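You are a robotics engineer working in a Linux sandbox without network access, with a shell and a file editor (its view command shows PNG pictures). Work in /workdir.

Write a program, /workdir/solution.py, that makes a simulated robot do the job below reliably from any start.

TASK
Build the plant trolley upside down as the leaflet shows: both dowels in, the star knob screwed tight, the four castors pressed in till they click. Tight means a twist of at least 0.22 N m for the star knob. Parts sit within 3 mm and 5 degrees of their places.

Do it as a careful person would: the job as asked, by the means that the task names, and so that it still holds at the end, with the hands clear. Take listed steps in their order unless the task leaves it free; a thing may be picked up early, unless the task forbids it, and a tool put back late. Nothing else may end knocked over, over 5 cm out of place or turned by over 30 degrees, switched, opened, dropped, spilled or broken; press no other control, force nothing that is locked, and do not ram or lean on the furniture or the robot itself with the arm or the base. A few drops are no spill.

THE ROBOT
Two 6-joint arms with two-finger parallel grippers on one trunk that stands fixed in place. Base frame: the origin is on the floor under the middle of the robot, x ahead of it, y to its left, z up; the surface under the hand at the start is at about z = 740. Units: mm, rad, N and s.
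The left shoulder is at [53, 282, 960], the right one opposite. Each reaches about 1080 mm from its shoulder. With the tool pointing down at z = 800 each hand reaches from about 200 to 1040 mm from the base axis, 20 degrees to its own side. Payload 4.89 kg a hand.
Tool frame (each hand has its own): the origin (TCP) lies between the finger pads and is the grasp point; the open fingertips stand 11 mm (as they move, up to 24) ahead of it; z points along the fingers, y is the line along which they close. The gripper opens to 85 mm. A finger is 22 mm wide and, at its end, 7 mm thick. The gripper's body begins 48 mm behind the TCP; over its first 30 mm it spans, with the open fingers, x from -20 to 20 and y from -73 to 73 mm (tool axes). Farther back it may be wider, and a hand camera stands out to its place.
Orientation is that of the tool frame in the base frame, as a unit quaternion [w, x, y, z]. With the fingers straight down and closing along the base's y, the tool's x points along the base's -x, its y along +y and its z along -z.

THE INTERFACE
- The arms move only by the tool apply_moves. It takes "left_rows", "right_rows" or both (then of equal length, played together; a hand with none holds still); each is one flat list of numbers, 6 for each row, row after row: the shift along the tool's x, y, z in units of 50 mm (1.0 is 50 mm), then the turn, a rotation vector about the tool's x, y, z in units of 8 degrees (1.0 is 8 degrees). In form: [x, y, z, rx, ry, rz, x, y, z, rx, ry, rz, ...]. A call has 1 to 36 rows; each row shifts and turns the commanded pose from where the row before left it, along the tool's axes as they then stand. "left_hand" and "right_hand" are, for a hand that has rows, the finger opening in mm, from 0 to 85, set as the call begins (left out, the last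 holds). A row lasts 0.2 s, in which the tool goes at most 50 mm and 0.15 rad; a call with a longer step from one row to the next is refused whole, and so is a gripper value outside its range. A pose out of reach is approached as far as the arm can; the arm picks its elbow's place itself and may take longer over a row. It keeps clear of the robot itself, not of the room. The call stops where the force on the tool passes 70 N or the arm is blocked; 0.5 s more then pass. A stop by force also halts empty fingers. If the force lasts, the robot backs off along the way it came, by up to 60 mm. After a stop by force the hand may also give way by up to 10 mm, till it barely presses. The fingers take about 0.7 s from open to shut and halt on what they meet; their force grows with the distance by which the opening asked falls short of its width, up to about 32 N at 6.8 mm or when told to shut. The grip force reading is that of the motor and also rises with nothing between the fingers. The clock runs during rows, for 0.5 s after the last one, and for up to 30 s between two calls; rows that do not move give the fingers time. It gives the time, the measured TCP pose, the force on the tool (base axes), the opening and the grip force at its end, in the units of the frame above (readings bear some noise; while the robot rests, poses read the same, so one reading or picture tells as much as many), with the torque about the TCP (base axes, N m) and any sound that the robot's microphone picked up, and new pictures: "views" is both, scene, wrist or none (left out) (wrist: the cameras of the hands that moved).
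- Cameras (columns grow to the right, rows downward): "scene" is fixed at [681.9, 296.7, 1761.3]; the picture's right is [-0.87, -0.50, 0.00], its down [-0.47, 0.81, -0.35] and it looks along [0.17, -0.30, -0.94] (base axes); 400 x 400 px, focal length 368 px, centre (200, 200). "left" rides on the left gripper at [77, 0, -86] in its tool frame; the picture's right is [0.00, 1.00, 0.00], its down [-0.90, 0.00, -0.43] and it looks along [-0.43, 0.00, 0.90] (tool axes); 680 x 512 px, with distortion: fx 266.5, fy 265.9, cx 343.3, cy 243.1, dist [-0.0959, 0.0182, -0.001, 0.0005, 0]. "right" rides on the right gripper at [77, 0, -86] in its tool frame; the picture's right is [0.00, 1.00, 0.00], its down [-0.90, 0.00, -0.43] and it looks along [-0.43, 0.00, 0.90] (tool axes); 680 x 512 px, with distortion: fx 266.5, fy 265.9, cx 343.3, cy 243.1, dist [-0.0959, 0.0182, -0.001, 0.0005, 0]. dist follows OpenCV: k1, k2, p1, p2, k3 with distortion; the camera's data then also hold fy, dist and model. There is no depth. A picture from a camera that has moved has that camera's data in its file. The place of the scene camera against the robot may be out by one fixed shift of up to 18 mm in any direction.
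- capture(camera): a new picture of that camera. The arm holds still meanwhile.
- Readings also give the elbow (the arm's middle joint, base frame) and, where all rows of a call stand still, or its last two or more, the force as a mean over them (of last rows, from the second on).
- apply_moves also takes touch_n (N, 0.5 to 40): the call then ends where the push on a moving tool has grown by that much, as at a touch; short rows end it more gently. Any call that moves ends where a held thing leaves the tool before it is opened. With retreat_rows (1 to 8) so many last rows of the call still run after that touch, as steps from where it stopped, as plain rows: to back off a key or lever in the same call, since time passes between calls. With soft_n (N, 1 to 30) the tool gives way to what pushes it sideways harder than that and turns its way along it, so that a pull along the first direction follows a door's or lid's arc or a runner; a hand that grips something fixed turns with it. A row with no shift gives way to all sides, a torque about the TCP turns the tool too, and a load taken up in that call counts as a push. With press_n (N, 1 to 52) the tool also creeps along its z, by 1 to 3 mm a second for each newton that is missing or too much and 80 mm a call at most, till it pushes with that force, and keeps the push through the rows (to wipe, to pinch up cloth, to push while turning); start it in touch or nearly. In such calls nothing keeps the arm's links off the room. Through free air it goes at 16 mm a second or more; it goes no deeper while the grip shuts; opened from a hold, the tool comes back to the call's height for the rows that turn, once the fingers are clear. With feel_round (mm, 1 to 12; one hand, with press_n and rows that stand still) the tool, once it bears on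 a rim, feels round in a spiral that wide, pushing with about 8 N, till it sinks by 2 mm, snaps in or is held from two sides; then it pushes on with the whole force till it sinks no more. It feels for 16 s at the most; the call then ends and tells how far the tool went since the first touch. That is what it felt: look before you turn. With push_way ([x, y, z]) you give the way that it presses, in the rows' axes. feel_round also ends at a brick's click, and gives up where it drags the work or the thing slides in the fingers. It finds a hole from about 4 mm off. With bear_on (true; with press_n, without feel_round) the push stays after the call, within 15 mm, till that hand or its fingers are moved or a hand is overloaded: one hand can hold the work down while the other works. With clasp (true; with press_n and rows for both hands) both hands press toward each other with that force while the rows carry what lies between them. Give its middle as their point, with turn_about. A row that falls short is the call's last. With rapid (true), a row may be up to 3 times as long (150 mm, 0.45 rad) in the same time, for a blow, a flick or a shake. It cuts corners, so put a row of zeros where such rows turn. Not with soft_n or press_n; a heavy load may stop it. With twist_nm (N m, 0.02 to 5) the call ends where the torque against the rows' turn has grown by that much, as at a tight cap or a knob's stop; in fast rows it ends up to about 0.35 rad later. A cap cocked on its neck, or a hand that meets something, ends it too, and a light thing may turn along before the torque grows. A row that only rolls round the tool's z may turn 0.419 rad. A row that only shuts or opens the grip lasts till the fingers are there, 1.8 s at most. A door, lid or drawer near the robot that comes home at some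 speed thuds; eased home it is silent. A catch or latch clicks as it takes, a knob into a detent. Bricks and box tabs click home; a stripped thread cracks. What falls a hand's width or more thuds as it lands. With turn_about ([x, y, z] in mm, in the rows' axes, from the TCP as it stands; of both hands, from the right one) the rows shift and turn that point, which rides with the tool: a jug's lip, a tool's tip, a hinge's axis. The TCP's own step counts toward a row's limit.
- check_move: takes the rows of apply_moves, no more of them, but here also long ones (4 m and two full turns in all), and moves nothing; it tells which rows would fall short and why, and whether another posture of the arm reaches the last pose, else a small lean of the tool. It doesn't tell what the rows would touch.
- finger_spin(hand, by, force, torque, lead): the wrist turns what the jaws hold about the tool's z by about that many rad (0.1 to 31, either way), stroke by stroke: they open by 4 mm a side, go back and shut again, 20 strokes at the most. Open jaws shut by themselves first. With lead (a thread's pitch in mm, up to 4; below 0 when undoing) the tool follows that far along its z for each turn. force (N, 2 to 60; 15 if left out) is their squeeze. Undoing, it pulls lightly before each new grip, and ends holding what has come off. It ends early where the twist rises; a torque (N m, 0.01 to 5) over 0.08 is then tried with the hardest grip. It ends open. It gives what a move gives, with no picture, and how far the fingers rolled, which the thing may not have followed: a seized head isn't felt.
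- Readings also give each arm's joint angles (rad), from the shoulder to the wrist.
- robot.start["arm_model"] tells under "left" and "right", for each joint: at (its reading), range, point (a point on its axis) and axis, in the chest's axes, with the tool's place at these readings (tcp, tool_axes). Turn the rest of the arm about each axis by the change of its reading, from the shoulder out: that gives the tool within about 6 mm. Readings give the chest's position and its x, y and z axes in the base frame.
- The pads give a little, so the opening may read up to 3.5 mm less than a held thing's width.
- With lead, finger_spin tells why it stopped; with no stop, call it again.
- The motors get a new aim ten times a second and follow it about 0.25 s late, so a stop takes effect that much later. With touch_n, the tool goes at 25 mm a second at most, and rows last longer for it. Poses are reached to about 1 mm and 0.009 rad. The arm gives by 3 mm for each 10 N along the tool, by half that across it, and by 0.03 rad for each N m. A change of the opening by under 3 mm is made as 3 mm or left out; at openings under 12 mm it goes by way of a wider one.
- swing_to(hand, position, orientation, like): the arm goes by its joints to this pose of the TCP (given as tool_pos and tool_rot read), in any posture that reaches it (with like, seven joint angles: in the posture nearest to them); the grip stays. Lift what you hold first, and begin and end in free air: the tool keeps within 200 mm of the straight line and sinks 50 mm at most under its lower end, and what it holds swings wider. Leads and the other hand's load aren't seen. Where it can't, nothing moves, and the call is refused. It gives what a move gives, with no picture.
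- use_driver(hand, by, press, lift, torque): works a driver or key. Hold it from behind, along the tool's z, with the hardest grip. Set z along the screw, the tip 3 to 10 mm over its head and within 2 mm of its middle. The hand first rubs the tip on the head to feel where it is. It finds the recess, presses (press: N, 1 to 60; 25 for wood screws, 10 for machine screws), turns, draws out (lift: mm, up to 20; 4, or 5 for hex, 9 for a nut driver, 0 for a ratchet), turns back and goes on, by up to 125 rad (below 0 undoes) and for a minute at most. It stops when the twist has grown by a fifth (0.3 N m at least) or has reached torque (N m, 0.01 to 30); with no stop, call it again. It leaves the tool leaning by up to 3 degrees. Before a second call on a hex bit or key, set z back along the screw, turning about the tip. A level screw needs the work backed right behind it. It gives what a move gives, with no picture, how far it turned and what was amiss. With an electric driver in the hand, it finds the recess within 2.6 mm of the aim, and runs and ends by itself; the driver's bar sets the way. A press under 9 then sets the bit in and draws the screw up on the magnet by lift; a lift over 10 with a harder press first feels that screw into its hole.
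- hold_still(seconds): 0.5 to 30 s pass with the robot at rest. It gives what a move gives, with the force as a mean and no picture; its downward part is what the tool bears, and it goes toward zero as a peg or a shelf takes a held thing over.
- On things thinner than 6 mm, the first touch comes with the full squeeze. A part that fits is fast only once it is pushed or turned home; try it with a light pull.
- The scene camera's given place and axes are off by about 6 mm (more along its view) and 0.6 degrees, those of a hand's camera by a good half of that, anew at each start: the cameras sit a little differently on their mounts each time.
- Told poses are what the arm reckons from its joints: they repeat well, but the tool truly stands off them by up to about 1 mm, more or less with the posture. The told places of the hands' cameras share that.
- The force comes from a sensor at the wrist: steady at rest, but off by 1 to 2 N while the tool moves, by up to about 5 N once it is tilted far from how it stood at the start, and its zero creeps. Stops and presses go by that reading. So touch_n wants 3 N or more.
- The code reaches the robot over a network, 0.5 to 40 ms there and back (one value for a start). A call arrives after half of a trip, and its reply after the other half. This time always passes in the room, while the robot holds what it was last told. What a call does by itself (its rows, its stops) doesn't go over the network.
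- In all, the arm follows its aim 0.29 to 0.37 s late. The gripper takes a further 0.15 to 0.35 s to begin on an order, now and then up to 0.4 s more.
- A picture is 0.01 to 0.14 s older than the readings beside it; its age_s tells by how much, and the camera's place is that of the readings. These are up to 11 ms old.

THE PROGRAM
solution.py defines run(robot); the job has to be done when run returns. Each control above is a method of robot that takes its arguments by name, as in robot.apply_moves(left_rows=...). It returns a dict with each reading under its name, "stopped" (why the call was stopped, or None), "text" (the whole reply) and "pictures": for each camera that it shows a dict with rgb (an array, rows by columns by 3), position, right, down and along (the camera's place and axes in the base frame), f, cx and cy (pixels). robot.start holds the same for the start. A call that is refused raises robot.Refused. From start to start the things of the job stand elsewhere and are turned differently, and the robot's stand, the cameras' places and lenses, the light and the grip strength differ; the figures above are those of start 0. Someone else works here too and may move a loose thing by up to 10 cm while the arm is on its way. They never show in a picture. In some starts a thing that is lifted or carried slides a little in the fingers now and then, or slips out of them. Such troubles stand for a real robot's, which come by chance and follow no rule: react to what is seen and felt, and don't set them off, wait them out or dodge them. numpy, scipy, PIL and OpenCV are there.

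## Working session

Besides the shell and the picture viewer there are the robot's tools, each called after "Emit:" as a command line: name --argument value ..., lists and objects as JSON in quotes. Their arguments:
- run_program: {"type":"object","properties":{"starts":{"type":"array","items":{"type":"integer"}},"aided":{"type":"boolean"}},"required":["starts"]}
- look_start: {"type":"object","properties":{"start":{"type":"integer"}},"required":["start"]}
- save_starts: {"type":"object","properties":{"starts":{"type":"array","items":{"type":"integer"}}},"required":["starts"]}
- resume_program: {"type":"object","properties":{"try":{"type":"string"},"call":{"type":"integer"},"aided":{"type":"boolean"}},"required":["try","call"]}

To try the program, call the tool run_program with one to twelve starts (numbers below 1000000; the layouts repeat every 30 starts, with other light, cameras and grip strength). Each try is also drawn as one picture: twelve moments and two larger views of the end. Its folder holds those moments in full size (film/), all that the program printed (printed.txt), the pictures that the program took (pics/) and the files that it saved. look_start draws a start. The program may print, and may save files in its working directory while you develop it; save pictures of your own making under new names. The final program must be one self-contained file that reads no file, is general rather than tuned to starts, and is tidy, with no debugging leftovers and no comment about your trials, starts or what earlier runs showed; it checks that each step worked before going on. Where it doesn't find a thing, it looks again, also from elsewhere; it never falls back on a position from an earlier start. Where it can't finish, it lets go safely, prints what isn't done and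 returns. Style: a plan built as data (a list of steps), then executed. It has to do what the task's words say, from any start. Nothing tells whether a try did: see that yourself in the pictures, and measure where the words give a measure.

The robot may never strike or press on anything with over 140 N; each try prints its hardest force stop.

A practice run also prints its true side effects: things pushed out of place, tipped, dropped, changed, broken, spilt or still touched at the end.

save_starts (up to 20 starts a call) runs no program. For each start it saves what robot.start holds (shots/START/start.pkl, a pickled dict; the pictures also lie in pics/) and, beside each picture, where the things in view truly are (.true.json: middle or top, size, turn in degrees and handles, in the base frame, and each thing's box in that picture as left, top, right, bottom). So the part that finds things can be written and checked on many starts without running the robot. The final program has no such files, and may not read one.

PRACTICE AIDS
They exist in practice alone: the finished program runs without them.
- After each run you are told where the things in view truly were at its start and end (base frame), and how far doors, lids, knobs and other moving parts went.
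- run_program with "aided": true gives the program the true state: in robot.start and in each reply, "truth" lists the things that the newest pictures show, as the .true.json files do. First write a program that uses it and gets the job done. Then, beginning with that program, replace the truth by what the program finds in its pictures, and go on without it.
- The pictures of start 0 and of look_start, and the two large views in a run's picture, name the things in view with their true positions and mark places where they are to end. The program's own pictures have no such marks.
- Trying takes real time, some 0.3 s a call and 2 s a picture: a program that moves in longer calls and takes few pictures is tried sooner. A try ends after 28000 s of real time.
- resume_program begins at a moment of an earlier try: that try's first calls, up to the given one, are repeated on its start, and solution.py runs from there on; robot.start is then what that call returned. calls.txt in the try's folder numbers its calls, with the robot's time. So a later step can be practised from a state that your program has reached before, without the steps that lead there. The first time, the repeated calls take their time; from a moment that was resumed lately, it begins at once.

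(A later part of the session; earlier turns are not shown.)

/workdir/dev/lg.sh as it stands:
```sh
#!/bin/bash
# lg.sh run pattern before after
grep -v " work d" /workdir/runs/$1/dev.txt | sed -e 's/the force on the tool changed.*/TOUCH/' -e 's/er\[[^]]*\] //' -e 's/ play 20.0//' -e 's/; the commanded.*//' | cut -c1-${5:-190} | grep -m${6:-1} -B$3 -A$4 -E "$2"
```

Emit:
run_program --starts '[19,11,12,16,17,21]' --aided true

```text
start 19: the program ran to its end; ended at 1096 s after 503 calls; force stops 0; side effects: none; picture: runs/037_start19/film.png
truly, at the start (base frame, mm): lower batten middle [935.0, 302.0, 774.0], turned 0.0 degrees; upper batten middle [935.0, 388.0, 774.0], turned 0.0 degrees; locating dowel middle [840.0, 230.0, 768.0], turned -90.0 degrees; locating dowel middle [900.0, 230.0, 768.0], turned -90.0 degrees; star knob middle [850.0, -130.0, 766.0], turned 0.0 degrees; stem castor middle [845.0, -224.0, 790.0], turned -90.0 degrees; stem castor middle [845.0, -309.0, 790.0], turned -90.0 degrees; stem castor middle [925.0, -224.0, 790.0], turned -90.0 degrees; stem castor middle [925.0, -309.0, 790.0], turned -90.0 degrees; seat cover middle [962.0, -519.0, 798.0], its own corners [[832.0, -636.0, 799.0], [1080.0, -641.0, 799.0], [1087.0, -409.0, 799.0], [839.0, -404.0, 799.0]], 100% lying open; stool seat board middle [960.0, -520.0, 789.0], turned 0.0 degrees
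truly, at the end (base frame, mm): lower batten middle [965.0, 39.0, 779.0], turned -90.0 degrees; upper batten middle [965.0, 39.0, 779.0], turned -1.0 degrees; locating dowel middle [966.0, 99.0, 773.0], turned -79.0 degrees; locating dowel middle [964.0, -20.0, 773.0], turned -77.0 degrees; star knob middle [965.0, 40.0, 799.0], turned -7.0 degrees; stem castor middle [1073.0, 33.0, 806.0], turned -31.0 degrees; stem castor middle [867.0, 32.0, 806.0], turned -81.0 degrees; stem castor middle [960.0, 133.0, 806.0], turned -135.0 degrees; stem castor middle [963.0, -69.0, 806.0], turned -98.0 degrees; seat cover middle [962.0, -519.0, 798.0], its own corners [[832.0, -636.0, 799.0], [1080.0, -641.0, 799.0], [1087.0, -409.0, 799.0], [839.0, -404.0, 799.0]], 100% lying open; stool seat board middle [960.0, -520.0, 789.0], turned 0.0 degrees
truly, parts that move: island right top drawer slides from 0 (shut) to 351 (open) mm: 0 at the start, 0 to 0 on the way, 0 at the end
put in the dowels: PRACTICE DROP of the dowel near [839.2 229.8 788.6]
put in the dowels: PRACTICE DROP of the dowel near [948.8 141.9 808.3]
put in the dowels: PRACTICE DROP of the dowel near [946.9 144.4 800.7]
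lay the upper batten across it: PRACTICE DROP of the upper batten near [931.8 404.2 792.7]
lay the upper batten across it: PRACTICE DROP of the upper batten near [933.6 406.1 793.4]
press in the castors: the castor stands 4.1 mm above its place
calls 503 views 94 cpu 161

start 11: the program ran to its end; ended at 1562 s after 665 calls; force stops 0; side effects: none; picture: runs/037_start11/film.png
truly, at the start (base frame, mm): lower batten middle [935.0, 302.0, 774.0], turned 0.0 degrees; upper batten middle [935.0, 388.0, 774.0], turned 0.0 degrees; locating dowel middle [840.0, 230.0, 768.0], turned -90.0 degrees; locating dowel middle [900.0, 230.0, 768.0], turned -90.0 degrees; star knob middle [850.0, -130.0, 766.0], turned 0.0 degrees; stem castor middle [845.0, -224.0, 790.0], turned -90.0 degrees; stem castor middle [845.0, -309.0, 790.0], turned -90.0 degrees; stem castor middle [925.0, -224.0, 790.0], turned -90.0 degrees; stem castor middle [925.0, -309.0, 790.0], turned -90.0 degrees
truly, at the end (base frame, mm): lower batten middle [969.0, 42.0, 779.0], turned -92.0 degrees; upper batten middle [969.0, 42.0, 779.0], turned -2.0 degrees; locating dowel middle [967.0, -17.0, 773.0], turned -52.0 degrees; star knob middle [969.0, 43.0, 799.0], turned -4.0 degrees; stem castor middle [1065.0, 31.0, 807.0], turned -120.0 degrees; stem castor middle [861.0, 45.0, 806.0], turned -177.0 degrees; stem castor middle [966.0, 136.0, 806.0], turned -137.0 degrees; stem castor middle [964.0, -66.0, 806.0], turned -101.0 degrees; seat cover middle [962.0, -519.0, 798.0], its own corners [[832.0, -636.0, 799.0], [1080.0, -641.0, 799.0], [1087.0, -409.0, 799.0], [839.0, -404.0, 799.0]], 100% lying open; stool seat board middle [960.0, -520.0, 789.0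], turned 0.0 degrees
truly, parts that move: island right top drawer slides from 0 (shut) to 351 (open) mm: 0 at the start, 0 to 0 on the way, 0 at the end
put in the dowels: PRACTICE DROP of the dowel near [936.4 134.3 808. ]
put in the dowels: PRACTICE DROP of the dowel near [901.6 230.8 789. ]
put in the dowels: the hand met something above the dowel
put in the dowels: the hand met something above the dowel
put in the dowels: the hand met something above the dowel
put in the dowels: the hand met something above the dowel
put in the dowels: the dowel does not lie as that grip needs it
put in the dowels: PRACTICE DROP of the dowel near [897.7 234.4 784.8]
lay the lower batten over stud and dowels: PRACTICE DROP of the lower batten near [949.5 229.3 805.4]
lay the lower batten over stud and dowels: PRACTICE DROP of the lower batten near [964.4  85.2 830.1]
press in the castors: the castor slipped out of the fingers
press in the castors: the castor does not go in
press in the castors: the castor did not click
press in the castors: the castor does not lie as that grip needs it
calls 665 views 125 cpu 230

start 12: the program ran to its end; ended at 1316 s after 606 calls; force stops 0; side effects: none; picture: runs/037_start12/film.png
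truly, at the start (base frame, mm): lower batten middle [935.0, 302.0, 774.0], turned 0.0 degrees; upper batten middle [935.0, 388.0, 774.0], turned 0.0 degrees; locating dowel middle [840.0, 230.0, 768.0], turned -90.0 degrees; locating dowel middle [900.0, 230.0, 768.0], turned -90.0 degrees; star knob middle [850.0, -130.0, 766.0], turned 0.0 degrees; stem castor middle [845.0, -224.0, 790.0], turned -90.0 degrees; stem castor middle [845.0, -309.0, 790.0], turned -90.0 degrees; stem castor middle [925.0, -224.0, 790.0], turned -90.0 degrees; stem castor middle [925.0, -309.0, 790.0], turned -90.0 degrees
truly, at the end (base frame, mm): lower batten middle [967.0, 42.0, 779.0], turned -90.0 degrees; upper batten middle [968.0, 42.0, 779.0], turned 0.0 degrees; locating dowel middle [967.0, 101.0, 773.0], turned -101.0 degrees; locating dowel middle [967.0, -19.0, 773.0], turned 106.0 degrees; star knob middle [967.0, 41.0, 799.0], turned -8.0 degrees; stem castor middle [1075.0, 37.0, 806.0], turned -30.0 degrees; stem castor middle [865.0, 34.0, 806.0], turned -109.0 degrees; stem castor middle [961.0, 136.0, 806.0], turned -135.0 degrees; stem castor middle [967.0, -67.0, 806.0], turned -95.0 degrees; seat cover middle [962.0, -519.0, 798.0], its own corners [[832.0, -636.0, 799.0], [1080.0, -641.0, 799.0], [1087.0, -409.0, 799.0], [839.0, -404.0, 799.0]], 100% lying open; stool seat board middle [960.0, -520.0, 789.0], turned 0.0 degrees
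truly, parts that move: island right top drawer slides from 0 (shut) to 351 (open) mm: 0 at the start, 0 to 0 on the way, 0 at the end
put in the dowels: PRACTICE DROP of the dowel near [935.9 135.  806.5]
put in the dowels: PRACTICE DROP of the dowel near [900.7 229.2 789.2]
put in the dowels: PRACTICE DROP of the dowel near [933.   11.9 807.2]
lay the lower batten over stud and dowels: PRACTICE DROP of the lower batten near [933.6 292.2 793.7]
lay the lower batten over stud and dowels: PRACTICE DROP of the lower batten near [930.3 287.8 793.7]
lay the upper batten across it: PRACTICE DROP of the upper batten near [927.7 222.7 811.4]
lay the upper batten across it: PRACTICE DROP of the upper batten near [920.3  41.1 831.5]
press in the castors: the castor slipped out of the fingers
press in the castors: the castor slipped out of the fingers
calls 606 views 116 cpu 223

start 16: the program ran to its end; ended at 1163 s after 516 calls; force stops 0; side effects: none; picture: runs/037_start16/film.png
truly, at the start (base frame, mm): lower batten middle [935.0, 302.0, 774.0], turned 0.0 degrees; upper batten middle [935.0, 388.0, 774.0], turned 0.0 degrees; locating dowel middle [840.0, 230.0, 768.0], turned -90.0 degrees; locating dowel middle [900.0, 230.0, 768.0], turned -90.0 degrees; star knob middle [850.0, -130.0, 766.0], turned 0.0 degrees; stem castor middle [845.0, -224.0, 790.0], turned -90.0 degrees; stem castor middle [845.0, -309.0, 790.0], turned -90.0 degrees; stem castor middle [925.0, -224.0, 790.0], turned -90.0 degrees; stem castor middle [925.0, -309.0, 790.0], turned -90.0 degrees
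truly, at the end (base frame, mm): lower batten middle [965.0, 40.0, 779.0], turned -93.0 degrees; upper batten middle [965.0, 40.0, 779.0], turned -3.0 degrees; locating dowel middle [963.0, -20.0, 773.0], turned -119.0 degrees; locating dowel middle [967.0, 100.0, 773.0], turned -102.0 degrees; star knob middle [965.0, 40.0, 799.0], turned -6.0 degrees; stem castor middle [1072.0, 31.0, 806.0], turned -33.0 degrees; stem castor middle [873.0, 43.0, 806.0], turned -13.0 degrees; stem castor middle [963.0, 134.0, 806.0], turned -137.0 degrees; stem castor middle [959.0, -68.0, 806.0], turned -97.0 degrees; seat cover middle [962.0, -519.0, 798.0], its own corners [[832.0, -636.0, 799.0], [1080.0, -641.0, 799.0], [1087.0, -409.0, 799.0], [839.0, -404.0, 799.0]], 100% lying open; stool seat board middle [960.0, -520.0, 789.0], turned 0.0 degrees
truly, parts that move: island right top drawer slides from 0 (shut) to 351 (open) mm: 0 at the start, 0 to 0 on the way, 0 at the end
put in the dowels: PRACTICE DROP of the dowel near [911.6 158.2 803.6]
put in the dowels: PRACTICE DROP of the dowel near [952.9 143.1 807.6]
lay the lower batten over stud and dowels: PRACTICE DROP of the lower batten near [933.6 291.6 792.7]
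lay the lower batten over stud and dowels: PRACTICE DROP of the lower batten near [958.6 138.7 820.2]
lay the upper batten across it: the upper batten slipped out of the fingers
lay the upper batten across it: PRACTICE DROP of the upper batten near [928.9 332.8 793.6]
press in the castors: the castor slipped out of the fingers
calls 516 views 101 cpu 183

start 17: the program ran to its end; ended at 1100 s after 499 calls; force stops 0; side effects: none; picture: runs/037_start17/film.png
truly, at the start (base frame, mm): lower batten middle [935.0, 302.0, 774.0], turned 0.0 degrees; upper batten middle [935.0, 388.0, 774.0], turned 0.0 degrees; locating dowel middle [840.0, 230.0, 768.0], turned -90.0 degrees; locating dowel middle [900.0, 230.0, 768.0], turned -90.0 degrees; star knob middle [850.0, -130.0, 766.0], turned 0.0 degrees; stem castor middle [845.0, -224.0, 790.0], turned -90.0 degrees; stem castor middle [845.0, -309.0, 790.0], turned -90.0 degrees; stem castor middle [925.0, -224.0, 790.0], turned -90.0 degrees; stem castor middle [925.0, -309.0, 790.0], turned -90.0 degrees; trolley deck middle [965.0, 40.0, 776.0], turned -90.0 degrees
truly, at the end (base frame, mm): lower batten middle [965.0, 39.0, 779.0], turned -91.0 degrees; upper batten middle [966.0, 39.0, 779.0], turned -1.0 degrees; locating dowel middle [966.0, 100.0, 773.0], turned -103.0 degrees; star knob middle [965.0, 40.0, 799.0], turned -13.0 degrees; stem castor middle [1073.0, 33.0, 806.0], turned -31.0 degrees; stem castor middle [867.0, 32.0, 806.0], turned -81.0 degrees; stem castor middle [961.0, 134.0, 806.0], turned -136.0 degrees; stem castor middle [961.0, -69.0, 806.0], turned -101.0 degrees; seat cover middle [962.0, -519.0, 798.0], its own corners [[832.0, -636.0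, 799.0], [1080.0, -641.0, 799.0], [1087.0, -409.0, 799.0], [839.0, -404.0, 799.0]], 100% lying open; stool seat board middle [960.0, -520.0, 789.0], turned 0.0 degrees
truly, parts that move: island right top drawer slides from 0 (shut) to 351 (open) mm: 0 at the start, 0 to 0 on the way, 0 at the end
put in the dowels: PRACTICE DROP of the dowel near [935.4 135.2 807.5]
put in the dowels: the dowel has slid too far in the fingers
PRACTICE DROP of the dowel near [811.9  38.1 809.1]
put in the dowels: PRACTICE DROP of the dowel near [891.8  84.2 814.3]
put in the dowels: the hand met something above the dowel
lay the lower batten over stud and dowels: PRACTICE DROP of the lower batten near [934.4 293.4 793.8]
lay the lower batten over stud and dowels: PRACTICE DROP of the lower batten near [953.2 179.3 812.9]
calls 499 views 94 cpu 156

start 21: the program ran to its end; ended at 1034 s after 485 calls; force stops 0; side effects: none; picture: runs/037_start21/film.png
truly, at the start (base frame, mm): lower batten middle [935.0, 302.0, 774.0], turned 0.0 degrees; upper batten middle [935.0, 388.0, 774.0], turned 0.0 degrees; locating dowel middle [840.0, 230.0, 768.0], turned -90.0 degrees; locating dowel middle [900.0, 230.0, 768.0], turned -90.0 degrees; star knob middle [850.0, -130.0, 766.0], turned 0.0 degrees; stem castor middle [845.0, -224.0, 790.0], turned -90.0 degrees; stem castor middle [845.0, -309.0, 790.0], turned -90.0 degrees; stem castor middle [925.0, -224.0, 790.0], turned -90.0 degrees; stem castor middle [925.0, -309.0, 790.0], turned -90.0 degrees; seat cover middle [962.0, -519.0, 798.0], its own corners [[832.0, -636.0, 799.0], [1080.0, -641.0, 799.0], [1087.0, -409.0, 799.0], [839.0, -404.0, 799.0]], 100% lying open; stool seat board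 middle [960.0, -520.0, 789.0], turned 0.0 degrees; trolley deck middle [965.0, 40.0, 776.0], turned -90.0 degrees; trolley kit board middle [965.0, 40.0, 756.0], turned -90.0 degrees
truly, at the end (base frame, mm): lower batten middle [966.0, 39.0, 779.0], turned -93.0 degrees; upper batten middle [966.0, 39.0, 779.0], turned -3.0 degrees; locating dowel middle [963.0, -20.0, 773.0], turned -92.0 degrees; locating dowel middle [968.0, 100.0, 773.0], turned -133.0 degrees; star knob middle [965.0, 40.0, 799.0], turned -7.0 degrees; stem castor middle [1073.0, 30.0, 806.0], turned -32.0 degrees; stem castor middle [868.0, 36.0, 806.0], turned -78.0 degrees; stem castor middle [964.0, 133.0, 806.0], turned -137.0 degrees; stem castor middle [960.0, -69.0, 806.0], turned -97.0 degrees; seat cover middle [962.0, -519.0, 798.0], its own corners [[832.0, -636.0, 799.0], [1080.0, -641.0, 799.0], [1087.0, -409.0, 799.0], [839.0, -404.0, 799.0]], 100% lying open; stool seat board middle [960.0, -520.0, 789.0], turned 0.0 degrees
truly, parts that move: island right top drawer slides from 0 (shut) to 351 (open) mm: 0 at the start, 0 to 0 on the way, 0 at the end
put in the dowels: PRACTICE DROP of the dowel near [839.5 229.2 788.4]
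put in the dowels: PRACTICE DROP of the dowel near [899.8 229.4 788.6]
put in the dowels: PRACTICE DROP of the dowel near [949.2 142.  808.4]
lay the lower batten over stud and dowels: PRACTICE DROP of the lower batten near [959.6 151.6 817.7]
lay the lower batten over stud and dowels: PRACTICE DROP of the lower batten near [957.  175.9 798.6]
calls 485 views 90 cpu 160
```

```bash
cd /workdir && awk '/PLAN castor/{f=1} f' runs/037_start11/dev.txt | cut -c1-190 | head -75; echo; dev/lg.sh 037_start19 "stands 4.1" 8 10
```

```text
PLAN castor [ 845.1 -226.   803.4] left cost 0.84 w 23 play 20.0 gc 0.1 askew 0 | az -90 lean 60 cam 0.9 spare 19 roll 125 -> [1075.    29.5  820.1] az -32 lean 60 cam 0.9 spare 8 roll 168 
  v80 located castor at [ 845.4 -225.9  804.9] yaw -89.4 tilt 0.0 sup 0.73 | err [0.3 0.4 1.8] true yaw -90.0 tilt 0
  [428 1014s] l jaws=0 p[ 845.2 -208.5  807.5] e[-0.   0.2  0.2] er[-0.2 -0.2 -0.1] F[1.2 0.8 0.8]  gap 22.8 spare 21 roll 126  
  [430 1017s] l jaws=None p[ 911.1 -107.4  842.6] e[0. 0. 0.] er[-0.  0. -0.] F[1.  0.3 0.1]  gap 0.0 spare 53 roll 146 the held thing left the tool; the commanded pose is now the measured o
press in the castors: the castor slipped out of the fingers
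PLAN castor [ 843.7 -228.2  802.9] left cost 2.02 w 39.5 play 20.0 gc 0.5 askew 0 | az -9 lean 56 cam 0.8 spare 45 roll -172 -> [1059.9   26.1  820.1] az -32 lean 52 cam 0.8 spare 16 roll 16
  [442 1064s] l jaws=85 p[ 769.3 -216.2  878.6] e[-0.4 -0.4  2.5] er[-0.2 -0.3 -0.1] F[ 1.   0.8 -0.6]  gap 85.2 spare 99 roll -171  
  v84 located castor at [ 843.2 -229.2  805.1] yaw -105.2 tilt 9.2 sup 0.74 | err [-0.7 -0.6  2.5] true yaw -105.0 tilt 10 <<<<
  [452 1079s] l jaws=0 p[ 828.5 -226.6  812.9] e[ 0.3 -0.3 -0.1] er[-0.3 -0.2  0. ] F[1.5 2.  1.2]  gap 39.6 spare 46 roll -173  
  v85 hold d[-1.5 -0.   3.2  0.  -2.1  0. ] castor at [1023.6   48.9  855.9] yaw -122.1 tilt 2.1 sup 0.65 | err [-0.6 -0.9  0.8] true yaw -122.0 tilt 5
  v85 work d[-0.  -0.1  0. ] upper batten at [969.6  41.7 779.9] yaw -2.0 tilt 0.0 sup 0.89 | err [ 0.6 -0.3  0.9] true yaw -2.0 tilt 0
  v86 hold d[ 0.2  0.2  0.2  0.  -0.1 -0. ] castor at [1063.9   28.5  842.4] yaw -122.2 tilt 0.4 sup 0.66 | err [-0.9 -1.5  0.3] true yaw -122.0 tilt 5
  v86 work d[-0. -0. -0.] upper batten at [969.3  41.5 779.5] yaw -2.0 tilt 0.0 sup 0.89 | err [ 0.3 -0.5  0.5] true yaw -2.0 tilt 0
  [463 1104s] l touch_n=5 p[1049.5   37.8  845.9] e[0. 0. 0.] er[ 0.  0. -0.] F[1.2 0.3 1.1]  gap 39.3 spare 19 roll 166 the force on the tool changed by as much as was as 
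  [465 1122s] l press_n=8 p[1049.8   38.5  844.6] e[0.3 0.7 0.6] er[ 0.7 -0.5  1.7] F[1.9 3.6 6.9]  gap 38.7 spare 20 roll 167  
  v87 hold d[ 1.   0.   1.6 -0.  -1.4  0. ] castor at [1026.6   51.5  859.4] yaw -122.1 tilt 1.8 sup 0.66 | err [ 0.5 -2.4 -0.7] true yaw -122.0 tilt 9 <<<<
  v87 work d[-0.  0. -0.] upper batten at [969.6  41.6 780. ] yaw -1.8 tilt 0.0 sup 0.87 | err [ 0.6 -0.4  1. ] true yaw -2.0 tilt 0
  v88 hold d[-0.6  0.1 -0.4 -0.   0.1  0. ] castor at [1062.8   29.5  842.6] yaw -122.1 tilt 0.1 sup 0.64 | err [ 0.  -2.6 -0.5] true yaw -122.0 tilt 8 <<<<
  v88 work d[-0. -0.  0.] upper batten at [969.1  41.6 779.4] yaw -1.9 tilt 0.0 sup 0.89 | err [ 0.1 -0.4  0.4] true yaw -2.0 tilt 0
  [473 1137s] l touch_n=5 p[1048.8   38.4  844.7] e[0. 0. 0.] er[0. 0. 0.] F[1.  0.2 0.6]  gap 38.7 spare 20 roll 167 the force on the tool changed by as much as was as 
  [475 1155s] l press_n=8 p[1048.7   42.3  843.3] e[-0.1  3.9  0.6] er[-0.2 -0.2  0.6] F[-1.1 -0.5  6.9]  gap 38.7 spare 22 roll 167  
  v89 hold d[ 2.6 -0.2 -0.4  0.  -4.   0. ] castor at [1026.1   52.1  860.9] yaw -121.8 tilt 4.3 sup 0.68 | err [-0.5 -2.4 -0.2] true yaw -122.0 tilt 11
  v89 work d[0. 0. 0.] upper batten at [969.6  42.1 780.1] yaw -1.8 tilt 0.0 sup 0.83 | err [0.6 0.1 1.1] true yaw -2.0 tilt 0
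  v90 hold d[-0.  -0.1  0.1  0.   0.1  0. ] castor at [1062.9   29.5  843.3] yaw -121.9 tilt 0.2 sup 0.65 | err [-0.9 -2.6 -0.8] true yaw -122.0 tilt 9 <<<<
  v90 work d[ 0.  0. -0.] upper batten at [968.6  41.2 779.8] yaw -1.5 tilt 0.0 sup 0.88 | err [-0.4 -0.8  0.8] true yaw -2.0 tilt 0
  [484 1170s] l touch_n=5 p[1047.    39.2  842. ] e[0. 0. 0.] er[-0. -0. -0.] F[ 1.9 -0.1  1.5]  gap 38.7 spare 23 roll 168 the force on the tool changed by as much as was as 
  [486 1188s] l press_n=8 p[1046.7   41.4  841. ] e[-0.3  2.2  1. ] er[-0.2 -0.1  0.6] F[-2.  -1.3  8. ]  gap 38.7 spare 25 roll 169  
press in the castors: the castor does not go in
  v91 hold d[ 0.7 -0.   0.2  0.   0.1  0. ] castor at [718.1  99.8 775. ] yaw -139.7 tilt 90.0 sup 0.62 | err [-2.6  0.3  1. ] true yaw -150.0 tilt 90 <<<<
  [493 1202s] l touch_n=5 p[724.5  92.1 772.7] e[0. 0. 0.] er[-0.  0.  0.] F[-0.4  0.9 -0.3]  gap 38.7 spare 58 roll 154 the force on the tool changed by as much as was as 
PLAN castor [718.2  99.4 753.7] left cost 1.30 w 39.5 play 20.0 gc 0.6 askew 0 | az 130 lean 32 cam -0.5 spare 55 roll 155 -> [1062.    29.7  819.8] az -37 lean 58 cam 0.8 spare 16 roll 164 
  v93 located castor at [720.   98.2 751.8] yaw -143.5 tilt 90.0 sup 0.66 | err [-1.  -1.  -1.1] true yaw -149.0 tilt 94
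  [503 1219s] l jaws=0 p[723.   93.4 767.1] e[-0.9  0.5  0.4] er[ 0.2  0.2 -0.1] F[0.1 1.4 0.9]  gap 39.6 spare 58 roll 152  
  v94 hold d[-0.9 -0.  -0.3  0.  -0.2  0. ] castor at [1025.    56.3  858.8] yaw -126.7 tilt 0.2 sup 0.62 | err [ 0.3 -1.8  0.7] true yaw -128.0 tilt 7
  v94 work d[ 0.  -0.1  0. ] upper batten at [969.7  41.7 779.8] yaw -1.8 tilt 0.0 sup 0.87 | err [ 0.7 -0.3  0.8] true yaw -2.0 tilt 0
  v95 hold d[-0.5 -0.3  0.   0.  -0.1  0. ] castor at [1062.7   30.5  842. ] yaw -126.8 tilt 0.4 sup 0.61 | err [ 0.1 -1.6  0.9] true yaw -128.0 tilt 7
  v95 work d[-0. -0.  0.] upper batten at [969.4  42.  779.3] yaw -1.8 tilt 0.0 sup 0.85 | err [ 0.4 -0.   0.3] true yaw -2.0 tilt 0
  [513 1238s] l touch_n=5 p[1051.6   38.3  840.2] e[0. 0. 0.] er[ 0.  0. -0.] F[ 1.7 -0.3  1.4]  gap 39.6 spare 15 roll 164 the force on the tool changed by as much as was as 
  [515 1257s] l press_n=8 p[1053.1   33.8  837. ] e[ 1.5 -4.5 -1.2] er[-0.1 -0.8 -0.6] F[ 3.9 -0.9  8.1]  gap 39.6 spare 11 roll 163  
  [516 1258s] l touch_n=5 p[1052.6   34.   837.1] e[0. 0. 0.] er[-0.  0.  0.] F[ 2.7 -0.5  1.8]  gap 39.6 spare 12 roll 163 the force on the tool changed by as much as was as 
  [518 1265s] l press_n=8 p[1053.    31.8  829.4] e[0. 0. 0.] er[ 0. -0.  0.] F[0.8 0.6 1.7]  gap 39.6 spare 10 roll 165 it sank and bears again, or is held from two sides; the commanded pos
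  [519 1267s] l  p[1053.4   31.3  828.6] e[ 0.4 -0.5 15.7] er[-0.2 -1.3 -0.1] F[-1.6  0.6 22.5]  gap 39.6 spare 9 roll 165  
  [520 1268s] l  p[1054.    31.4  827.8] e[ 1.  -0.4 19.8] er[-0.5 -2.  -0.3] F[-0.1 -0.7 28.8]  gap 39.6 spare 9 roll 165  
  [523 1273s] l  p[1053.3   32.1  829.3] e[ 0.3  0.3 -3.7] er[0.4 0.3 0. ] F[ 0.8  3.9 -4.3]  gap 39.6 spare 9 roll 165  
  [524 1274s] l  p[1053.2   32.   829.1] e[0.2 0.2 0.1] er[0.4 0.  0.1] F[-0.8  3.8  0.7]  gap 39.6 spare 10 roll 165  
  v97 located castor at [1063.6   29.1  821.3] yaw -121.2 tilt 0.0 sup 0.71 | err [-0.2  0.1  1.2] true yaw -120.0 tilt 0
PLAN castor [ 924.7 -225.8  803.7] right cost 0.41 w 23 play 20.0 gc 0.0 askew 0 | az 89 lean 50 cam 0.8 spare 66 roll -78 -> [965.  134.3 819.8] az 43 lean 50 cam 0.8 spare 21 roll -165 
  [531 1289s] l jaws=None p[ 620.8  458.6 1032.1] e[ 0.8 -1.2  2.3] er[ 0.6 -0.  -0. ] F[0.4 0.5 0.6]  gap 85.2 spare 360 roll 147  
  v99 located castor at [ 929.7 -223.4  803.8] yaw -90.0 tilt 0.0 sup 0.77 | err [-0.3 -0.2  0.7] true yaw -90.0 tilt 0
  [543 1310s] r jaws=0 p[ 929.  -232.9  809. ] e[-0.7 -0.2  0.4] er[ 0.1  0.3 -0.3] F[-2.3  0.6  1. ]  gap 23.1 spare 57 roll -77  
  v100 hold d[-3.5 -0.4  3.4 -0.   3.1 -0. ] castor at [931.9 104.8 855.3] yaw -136.8 tilt 3.1 sup 0.74 | err [0.  0.8 0.4] true yaw -137.0 tilt 0
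  v100 work d[-0.1 -0.2 -0. ] lower batten at [969.   42.2 779.2] yaw 87.9 tilt 0.0 sup 0.90 | err [0.  0.2 0.2] true yaw -92.0 tilt 0
  v101 hold d[ 0.2 -0.2 -0.   0.  -0.  -0. ] castor at [964.  135.1 841.6] yaw -137.2 tilt 0.3 sup 0.76 | err [-0.4  0.6 -0.5] true yaw -137.0 tilt 3
  v101 work d[ 0. -0.  0.] lower batten at [968.6  42.5 779.6] yaw 87.8 tilt 0.0 sup 0.77 | err [-0.4  0.5  0.6] true yaw -92.0 tilt 0
  [552 1325s] r touch_n=5 p[957.8 128.3 831.9] e[0.2 0.3 2.5] er[ 0.4 -0.4 -0. ] F[-2.8  0.6  4.1]  gap 22.8 spare 19 roll -164  
  [553 1327s] r  p[957.  127.9 828.3] e[-0.6 -0.1 12.8] er[ 0.7 -1.1  0. ] F[-10.   -3.1  19.5]  gap 22.8 spare 21 roll -164  snap
  [554 1329s] r  p[957.5 128.  828.7] e[-0.  -0.   0.9] er[ 0.5 -0.4 -0.1] F[-3.2  0.   3.1]  gap 22.8 spare 20 roll -165  snap
  v103 located castor at [963.7 134.9 819.8] yaw -137.3 tilt 0.0 sup 0.78 | err [-0.7  0.4  0.7] true yaw -137.0 tilt 0
PLAN castor [ 924.5 -310.6  803.8] right cost 0.15 w 23 play 20.0 gc 0.0 askew 0 | az 88 lean 50 cam 0.8 spare 61 roll -70 -> [962.8 -68.1 819.4] az 78 lean 50 cam 0.8 spare 46 roll -111 
  v105 located castor at [ 930.  -310.1  807.1] yaw -90.5 tilt 0.0 sup 0.68 | err [-0.  -1.9  4. ] true yaw -90.0 tilt 0 <<<<
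  [569 1355s] r jaws=0 p[ 929.8 -319.3  812.1] e[-0.1  0.   0.1] er[-0.  -0.1 -0.2] F[-3.   0.5  0.8]  gap 23.1 spare 52 roll -69  
  v106 hold d[-1.6 -0.4  3.8  0.   0.1 -0.1] castor at [ 953.9 -110.5  856.5] yaw -102.1 tilt 0.3 sup 0.70 | err [-0.7 -0.2  0.4] true yaw -101.0 tilt 0
  v106 work d[-0.2 -0.1 -0. ] lower batten at [968.9  42.4 778.5] yaw 88.2 tilt 0.0 sup 0.94 | err [-0.1  0.4 -0.5] true yaw -92.0 tilt 0
  v107 hold d[-0.1  0.3 -0.1  0.  -0.   0. ] castor at [963.9 -68.9 841.7] yaw -102.0 tilt 0.3 sup 0.72 | err [-0.6 -0.7  0.6] true yaw -101.0 tilt 0
  v107 work d[-0. -0.  0.] lower batten at [968.8  42.1 778.3] yaw 88.2 tilt 0.0 sup 0.94 | err [-0.2  0.1 -0.7] true yaw -92.0 tilt 0
  [578 1369s] r touch_n=5 p[961.1 -79.7 829.3] e[-0.1 -0.4  2.4] er[ 0.4 -0.1  0.2] F[-3.1  0.5  5. ]  gap 23.1 spare 46 roll -110  
  [579 1371s] r  p[961.1 -80.2 827.5] e[-0.1 -0.9 14.7] er[ 1.  -0.5  0.6] F[-7.9 -1.  25.9]  gap 22.8 spare 46 roll -110  snap
  [580 1373s] r  p[961.3 -79.8 827.8] e[ 0.1 -0.5  0.9] er[ 0.4 -0.2  0.5] F[-2.3  1.1  3.6]  gap 22.8 spare 45 roll -110  snap
  v109 located castor at [963.2 -69.5 820.7] yaw -101.1 tilt 0.0 sup 0.72 | err [-0.4 -0.3  1.6] true yaw -101.0 tilt 0
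PLAN castor [ 845.  -310.8  803.4] right cost 0.08 w 23 play 20.0 gc 0.0 askew 0 | az 90 lean 50 cam 0.8 spare 134 roll -66 -> [870.7  34.8 818.5] az 98 lean 50 cam 0.8 spare 48 roll -90 
  v111 located castor at [ 850.1 -310.8  807.9] yaw -90.6 tilt 0.0 sup 0.70 | err [-0.9 -2.5  4.8] true yaw -90.0 tilt 0 <<<<
  [597 1400s] r jaws=0 p[ 851.1 -320.6  812.7] e[ 1.1 -0.6  0. ] er[ 0.   0.  -0.2] F[-3.   0.9  1.2]  gap 22.8 spare 129 roll -67  
  v112 hold d[-0.8 -0.1  4.1  0.  -4.1  0. ] castor at [877.3  -7.9 854.3] yaw -81.8 tilt 4.3 sup 0.71 | err [ 0.2 -1.7  0.1] true yaw -81.0 tilt 0
  v112 work d[ 0.1 -0.1 -0. ] upper batten at [968.9  41.8 779.2] yaw -1.7 tilt 0.0 sup 0.94 | err [-0.1 -0.2  0.2] true yaw -2.0 tilt 0
  v113 hold d[-0.3 -0.1 -0.4  0.  -0.1  0. ] castor at [870.8  33.6 841.8] yaw -81.8 tilt 0.2 sup 0.69 | err [-0.5 -1.2 -0.3] true yaw -81.0 tilt 4

  [432 968s] r jaws=0 p[ 923.7 -321.4  809.3] e[-0.4 -0.7 -0.5] F[-0.7  1.9  1.2]  gap 22.8 spare 55 roll -68  
  v80 hold d[-0.1 -0.6  0.3 -0.   0.  -0.1] castor at [ 954.2 -115.6  858. ] yaw -97.1 tilt 0.1 sup 0.71 | err [-0.5 -0.4  1.9] true yaw -97.0 tilt 1
  v81 hold d[-0.1 -0.3 -0.1 -0.   0.  -0. ] castor at [959.3 -71.4 841.2] yaw -97.1 tilt 0.2 sup 0.72 | err [-1.4 -0.2  1.1] true yaw -97.0 tilt 1
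  [440 981s] r touch_n=5 p[959.4 -81.2 838.3] e[0. 0. 0.] F[-0.2  1.   0.1]  gap 22.8 spare 35 roll -103 TOUCH
  [442 999s] r press_n=8 p[962.9 -82.6 826. ] e[  3.5  -1.4 -10.3] F[-4.3 -2.2  7.4]  gap 22.8 spare 34 roll -104  
  [443 1001s] r  p[962.5 -83.  824.4] e[-0.4 -0.4 14.9] F[-6.5 -3.4 24. ]  gap 22.8 spare 36 roll -104  snap
  [444 1002s] r  p[962.8 -82.1 824.5] e[-0.1  0.5  0.6] F[-2.2 -1.7  1.3]  gap 22.8 spare 34 roll -104  snap
  v83 located castor at [962.8 -73.1 823. ] yaw -98.2 tilt 0.0 sup 0.72 | err [-0.9 -1.8  3.9] true yaw -98.0 tilt 0 <<<<
press in the castors: the castor stands 4.1 mm above its place
PLAN castor [962.8 -73.1 823. ] right cost 0.02 w 23 gc 0.0 askew 0 | az 82 lean 50 cam 0.8 spare 37 roll -105 -> [960.8 -71.3 818.9] az 79 lean 50 cam 0.8 spare 46 roll -109 
  v85 located castor at [962.8 -71.8 821.1] yaw -97.7 tilt 0.0 sup 0.78 | err [-0.9 -0.5  2. ] true yaw -98.0 tilt 0
  [459 1026s] r jaws=0 p[961.7 -80.8 826.2] e[0.1 0.1 0.4] F[-0.8  1.4  1. ]  gap 22.8 spare 35 roll -104  
  [461 1028s] r  p[961.4 -80.5 828.4] e[-0.2  0.4 -1.8] F[-0.6  1.9 -5.2]  gap 22.8 spare 35 roll -104  
  [462 1029s] r  p[961.5 -80.4 826.7] e[-0.1  0.4  0.5] F[-1.2  0.9  0. ]  gap 22.8 spare 35 roll -104  
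  [463 1031s] r  p[961.6 -81.1 825.5] e[ 0.  -0.3 15.3] F[-6.3  2.2 27.1]  gap 23.3 spare 36 roll -104  
  [464 1032s] r  p[961.7 -81.  820. ] e[ 0.1 -0.2 15.1] F[-7.1  1.  25.7]  gap 23.3 spare 36 roll -104  
  [465 1034s] r  p[961.7 -80.8 815.2] e[ 0.1 -0.  15.8] F[-7.9 -0.1 27.3]  gap 23.3 spare 36 roll -104  
  [468 1038s] r  p[961.7 -80.1 817.8] e[ 0.1  0.7 -1.6] F[-0.8  1.6 -4.4]  gap 22.8 spare 35 roll -104  
  [469 1039s] r  p[961.9 -80.7 815.6] e[0.3 0.1 0.3] F[-0.7  0.9  1.3]  gap 22.8 spare 35 roll -104  
```

```bash
cd /workdir && for r in runs/03[0-7]*; do echo -n "$(basename $r):$(awk '/snap/{if(!p)n++;p=1;next}{p=0}END{print n+0}' $r/dev.txt) "; done; echo; awk '/PLAN castor/{exit} {print}' runs/037_start11/dev.txt | sed -n 15,120p | cut -c1-170 | grep -v "jaws=None\|hold d" | head -70
```

```text
030_start20:4 030_start24:4 030_start28:4 030_start30:4 031_start124:4 031_start155:4 031_start186:4 031_start31:4 031_start62:4 031_start93:4 032_start10006:4 032_start1027:4 032_start11027:4 032_start12018:4 032_start2018:4 032_start3009:4 032_start4000:4 032_start5021:4 032_start6012:4 032_start7003:4 032_start8024:4 032_start9015:4 033_start13:4 033_start14:4 033_start15:4 033_start4000:3 033_start62:4 033_start9015:4 034_start19:0 034_start4000:4 035_start1:4 035_start2:4 035_start3:4 035_start5:4 035_start6:4 035_start7:4 036_start10:4 036_start19:4 036_start8:4 036_start9:4 037_start11:3 037_start12:4 037_start16:4 037_start17:4 037_start19:4 037_start21:4 
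PLAN dowel [840.9 229.6 770.3] left cost 0.11 w 10 play 20.0 gc 0.0 askew 0 | az -40 lean 35 cam 0.6 spare 244 roll 142 -> [965.4 100.4 772.7] az -50 lean 35 cam 0.6 spar
  v14 located dowel at [841.2 229.4 768.8] yaw -39.7 tilt 0.0 sup 0.64 | err [ 1.2 -0.6  0.8] true yaw -90.0 tilt 0
  [38 111s] l jaws=0 p[835.7 234.6 796.1] e[0.6 0.2 0.2] er[-0.2  0.1  0.1] F[ 0.1 -0.5 -0.1]  gap 9.6 spare 243 roll 143  
put in the dowels: PRACTICE DROP of the dowel near [936.4 134.3 808. ]
PLAN dowel [896.6 174.  764.8] left cost 0.01 w 10 play 20.0 gc 0.0 askew 0 | az -70 lean 35 cam 0.6 spare 132 roll 112 -> [965.4 100.4 772.7] az -75 lean 35 cam 0.6 spar
  v18 located dowel at [896.8 174.2 765. ] yaw -70.1 tilt 0.0 sup 0.80 | err [ 0.8  0.2 -3. ] true yaw -83.0 tilt 0 <<<<
  [56 141s] l jaws=0 p[894.2 182.3 791.9] e[ 0.1  0.7 -0.2] er[ 0.1  0.3 -0.2] F[ 0.6 -0.7  0.5]  gap 9.6 spare 131 roll 111  
  v19 work d[ 0.4 -0.8  1.3] deck at [965.8  39.6 771. ] yaw 90.0 tilt 0.0 sup 0.92 | err [ 0.8 -0.4  1. ] true yaw -90.0 tilt 0
  v20 work d[ 0.5 -0.1 -0. ] deck at [966.2  39.6 770.9] yaw 89.9 tilt 0.0 sup 0.92 | err [ 1.2 -0.4  0.9] true yaw -90.0 tilt 0
  [65 152s] l touch_n=5 p[963.9 108.3 805.2] e[0. 0. 0.] er[-0. -0.  0.] F[ 0.7 -0.1  0.2]  gap 9.6 spare 38 roll 111 the force on the tool changed by as much as was as 
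  [67 171s] l press_n=8 p[960.6 105.8 797.4] e[-3.3 -2.5 -5.9] er[ 0.5 -0.7  0.5] F[3.7 5.2 9.3]  gap 9.6 spare 44 roll 112  
  [68 172s] l  p[960.6 105.8 797.4] e[-0.   0.   7.5] er[-0. -0.  0.] F[ 3.2  5.5 12.6]  gap 9.6 spare 44 roll 112  
  [71 178s] l  p[954.6 110.6 847. ] e[-1.1 -2.9 -0.5] er[-0.1  0.6 -0.5] F[0.9 0.  0. ]  gap 30.4 spare 44 roll 111  
  v22 located dowel at [963.8  99.2 771.6] yaw -74.7 tilt 0.0 sup 0.79 | err [ 0.8  0.2 -1.4] true yaw -89.0 tilt 0
PLAN dowel [901.1 229.7 769.4] left cost 0.24 w 10 play 20.0 gc 0.0 askew 0 | az -30 lean 35 cam 0.6 spare 191 roll 153 -> [965.3 -21.5 774.1] az -45 lean 35 cam 0.6 spar
  v24 located dowel at [901.3 229.5 769.6] yaw -30.0 tilt 0.0 sup 0.67 | err [ 1.3 -0.5  1.6] true yaw -90.0 tilt 0
  [85 198s] l jaws=0 p[895.3 234.1 797.3] e[0.8 0.6 0.6] er[ 0.2 -0.2  0.1] F[ 0.5 -1.3  0.5]  gap 10.0 spare 191 roll 153  
put in the dowels: PRACTICE DROP of the dowel near [901.6 230.8 789. ]
PLAN dowel [901.4 230.4 754.3] left cost 2.13 w 10 play 20.0 gc 0.0 askew 0 | az -30 lean 35 cam 0.6 spare 191 roll 154 -> [965.3 -21.5 774.1] az -45 lean 35 cam 0.6 spar
  v28 located dowel at [901.  229.1 751.7] yaw -29.9 tilt 0.0 sup 0.48 | err [  4.   -3.9 -18.3] true yaw -8.0 tilt 34 <<<<
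  [100 226s] l touch_n=8 p[893.7 232.2 789.6] e[0. 0. 0.] er[-0.  0. -0.] F[ 0.6 -0.3  1. ]  gap 30.0 spare 193 roll 154 the force on the tool changed by as much as was a
put in the dowels: the hand met something above the dowel
PLAN dowel [901.  229.1 751.7] left cost 3.94 w 10 play 20.0 gc 0.0 askew 0 | az -70 lean 35 cam 0.6 spare 135 roll 107 -> [965.3 -21.5 774.1] az -50 lean 35 cam 0.6 spar
  v30 located dowel at [901.7 229.6 752.2] yaw -69.8 tilt 0.0 sup 0.55 | err [  4.7  -3.4 -16.8] true yaw -7.0 tilt 32 <<<<
  [109 248s] l touch_n=8 p[899.6 236.8 789.8] e[0. 0. 0.] er[-0. -0. -0.] F[ 0.6 -0.5  0.9]  gap 29.6 spare 133 roll 107 the force on the tool changed by as much as was a
put in the dowels: the hand met something above the dowel
PLAN dowel [901.7 229.6 752.2] left cost 3.46 w 10 play 20.0 gc 0.0 askew 0 | az 10 lean 35 cam 0.6 spare 181 roll -166 -> [965.3 -21.5 774.1] az -5 lean 35 cam 0.6 spare
  v32 located dowel at [900.8 229.  753.4] yaw 10.2 tilt 0.0 sup 0.63 | err [  2.8  -3.  -14.6] true yaw -10.0 tilt 23 <<<<
  [120 278s] l touch_n=8 p[892.2 227.5 789.5] e[0. 0. 0.] er[ 0. -0. -0.] F[0.3 0.  1.3]  gap 30.0 spare 183 roll -166 the force on the tool changed by as much as was as 
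put in the dowels: the hand met something above the dowel
PLAN dowel [900.8 229.  753.4] left cost 2.36 w 10 play 20.0 gc 0.0 askew 0 | az 50 lean 35 cam 0.6 spare 117 roll -122 -> [965.3 -21.5 774.1] az -5 lean 35 cam 0.6 spare
  v34 located dowel at [901.4 229.  753.1] yaw 50.2 tilt 0.0 sup 0.52 | err [  3.4  -3.  -14.9] true yaw -10.0 tilt 23 <<<<
  [129 294s] l touch_n=8 p[896.2 222.9 789.6] e[0. 0. 0.] er[-0. -0.  0.] F[-0.4  0.5  1. ]  gap 30.0 spare 117 roll -122 the force on the tool changed by as much as was 
put in the dowels: the hand met something above the dowel
PLAN dowel [901.4 229.  753.1] left cost 2.55 w 10 play 20.0 gc 0.0 askew 0 | az 80 lean 35 cam 0.6 spare 44 roll -85 -> [965.3 -21.5 774.1] az -5 lean 35 cam 0.6 spare 3
  v36 located dowel at [901.3 228.7 752.9] yaw 80.2 tilt 0.0 sup 0.53 | err [  3.3  -3.3 -15.1] true yaw -10.0 tilt 23 <<<<
put in the dowels: the dowel does not lie as that grip needs it
PLAN dowel [897.2 234.4 766.6] left cost 1.00 w 10 play 20.0 gc 0.1 askew 0 | az 18 lean 51 cam 0.8 spare 201 roll -159 -> [965.3 -21.5 774.1] az 5 lean 45 cam 0.7 spare 
  v38 located dowel at [897.  234.7 766.3] yaw 20.1 tilt 7.1 sup 0.53 | err [-1.   2.7 -1.7] true yaw -10.0 tilt 23 <<<<
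  [142 324s] l jaws=0 p[882.4 227.6 792.1] e[ 0.1 -2.7  1.6] er[-0.5 -0.3 -0.3] F[ 0.1 -5.6  1.6]  gap 10.4 spare 202 roll -159  
put in the dowels: PRACTICE DROP of the dowel near [897.7 234.4 784.8]
PLAN dowel [901.2 219.6 769.6] left cost 3.84 w 10 play 20.0 gc 0.0 askew 0 | az -77 lean 40 cam -0.6 spare 125 roll -82 -> [720.    0.  752.8] az 60 lean 50 cam 0.8 spar
  v42 located dowel at [901.8 223.6 769.6] yaw 97.6 tilt 90.0 sup 0.72 | err [-0.2  3.6  1.6] true yaw 7.0 tilt 90 <<<<
  [159 358s] l jaws=0 p[900.  238.  791.3] e[0.4 0.4 0.2] er[-0.   0.1  0.1] F[ 1.  -0.2  0.2]  gap 9.6 spare 112 roll -88  
  [163 367s] l touch_n=5 p[708.4 -18.8 772.4] e[0. 0. 0.] er[ 0. -0. -0.] F[-0.4  0.3  0.3]  gap 9.6 spare 110 roll -78 the force on the tool changed by as much as was as
PLAN dowel [719.1  -0.5 749.3] right cost 0.00 w 10 play 20.0 gc 0.0 askew 0 | az 60 lean 35 cam 0.6 spare 265 roll -141 -> [965.3 -21.5 774.1] az 55 lean 35 cam 0.6 spar
  v45 located dowel at [718.8   2.  749.9] yaw 59.8 tilt 0.0 sup 0.59
  [177 396s] r jaws=0 p[713.8  -4.2 777.4] e[-1.   0.7  0.5] er[-0.   0.2  0.1] F[-1.6 -0.6  1.3]  gap 9.6 spare 264 roll -141  
  v46 work d[-0.8  0.9 -1.8] deck at [964.   39.5 769.3] yaw 90.4 tilt 0.0 sup 0.88 | err [ 0.   0.5 -0.7] true yaw -90.0 tilt 0
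  v47 work d[0.2 0.  0. ] deck at [964.2  39.5 769.3] yaw 90.5 tilt 0.0 sup 0.89 | err [ 0.2  0.5 -0.7] true yaw -90.0 tilt 0
  [186 410s] r touch_n=5 p[960.2 -26.8 797.5] e[-0.3 -0.   0.7] er[-0.4  0.2  0. ] F[-1.7 -0.3  1.4]  gap 9.6 spare 48 roll -140  
  [187 411s] r  p[960.2 -26.9 797.4] e[-0.3 -0.2  5.9] er[-0.3 -0.   0.2] F[-3.5 -0.4  8.9]  gap 9.6 spare 49 roll -140  
  [188 412s] r  p[960.3 -26.9 797.4] e[-0.2 -0.2  7.5] er[-0.3 -0.1  0. ] F[-4.2 -0.9 11.5]  gap 9.6 spare 49 roll -140  
  v49 located dowel at [964.8 -20.1 767.8] yaw 55.4 tilt 0.0 sup 0.60 | err [-0.2  0.9 -5.2] true yaw -50.0 tilt 180 <<<<
done: put in the dowels
PLAN lower batten [936.2 301.9 775.2] left cost 0.89 w 40 play 20.0 gc 0.2 askew 12 | az -12 lean 40 cam 0.6 spare 226 roll 167 -> [964.1  39.4 778.3] az -90 lean 40 cam 
  v51 located lower batten at [935.7 302.  775.2] yaw 0.1 tilt 0.0 sup 0.87 | err [ 0.7 -0.   1.2] true yaw 0.0 tilt 0
  [209 454s] l jaws=0 p[886.2 302.3 794.3] e[-0.5  0.4  0.8] er[-0.1  0.1  0.2] F[-0.6  0.3  2. ]  gap 40.0 spare 227 roll 168  
lay the lower batten over stud and dowels: PRACTICE DROP of the lower batten near [949.5 229.3 805.4]
PLAN lower batten [947.2 246.1 771.7] left cost 0.99 w 40 play 20.0 gc 0.0 askew 0 | az -31 lean 38 cam 0.6 spare 191 roll 155 -> [964.1  39.4 778.3] az -90 lean 40 cam 0
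  v55 located lower batten at [946.6 246.2 771.3] yaw 152.4 tilt 3.0 sup 0.92 | err [0.6 0.2 1.3] true yaw -28.0 tilt 3
  [225 482s] l jaws=0 p[904.6 269.4 791.3] e[ 0.4  0.4 -0.2] er[0.  0.2 0.1] F[ 0.5 -0.9  0. ]  gap 40.0 spare 192 roll 155  
lay the lower batten over stud and dowels: PRACTICE DROP of the lower batten near [964.4  85.2 830.1]
PLAN lower batten [989.8 118.1 780.6] left cost 14.52 w 40 play 20.0 gc 0.0 askew 0 | az -57 lean 40 cam 0.6 spare 90 roll 130 -> [680. 100. 749.] az -60 lean 40 cam 0.6 
  v59 located lower batten at [989.6 118.4 780.5] yaw 123.0 tilt 0.0 sup 0.91 | err [0.6 0.4 1.5] true yaw -57.0 tilt 0
  [244 519s] l jaws=0 p[963.  159.4 798.4] e[ 0.1 -0.1 -0.3] er[-0.3  0.  -0. ] F[ 0.7 -0.3  0.3]  gap 40.0 spare 90 roll 130  
  [249 528s] l touch_n=5 p[656.1 141.9 767.8] e[0. 0. 0.] er[-0. -0. -0.] F[ 0.4 -1.2  2.4]  gap 40.0 spare 386 roll 128 the force on the tool changed by as much as was a
PLAN lower batten [680.3  99.8 749.7] left cost 0.38 w 40 play 20.0 gc 0.0 askew 0 | az -60 lean 40 cam 0.6 spare 386 roll 128 -> [964.1  39.4 778.3] az -90 lean 40 cam 0
  v62 located lower batten at [680.9  99.6 749.7] yaw 120.0 tilt 0.0 sup 0.89 | err [ 0.9 -0.4  0.7] true yaw -60.0 tilt 0
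  [261 548s] l jaws=0 p[656.  142.7 767.5] e[-0.4  0.7 -0.4] er[ 0.   0.1 -0.5] F[ 0.5 -1.1  0.2]  gap 40.0 spare 385 roll 127  
```

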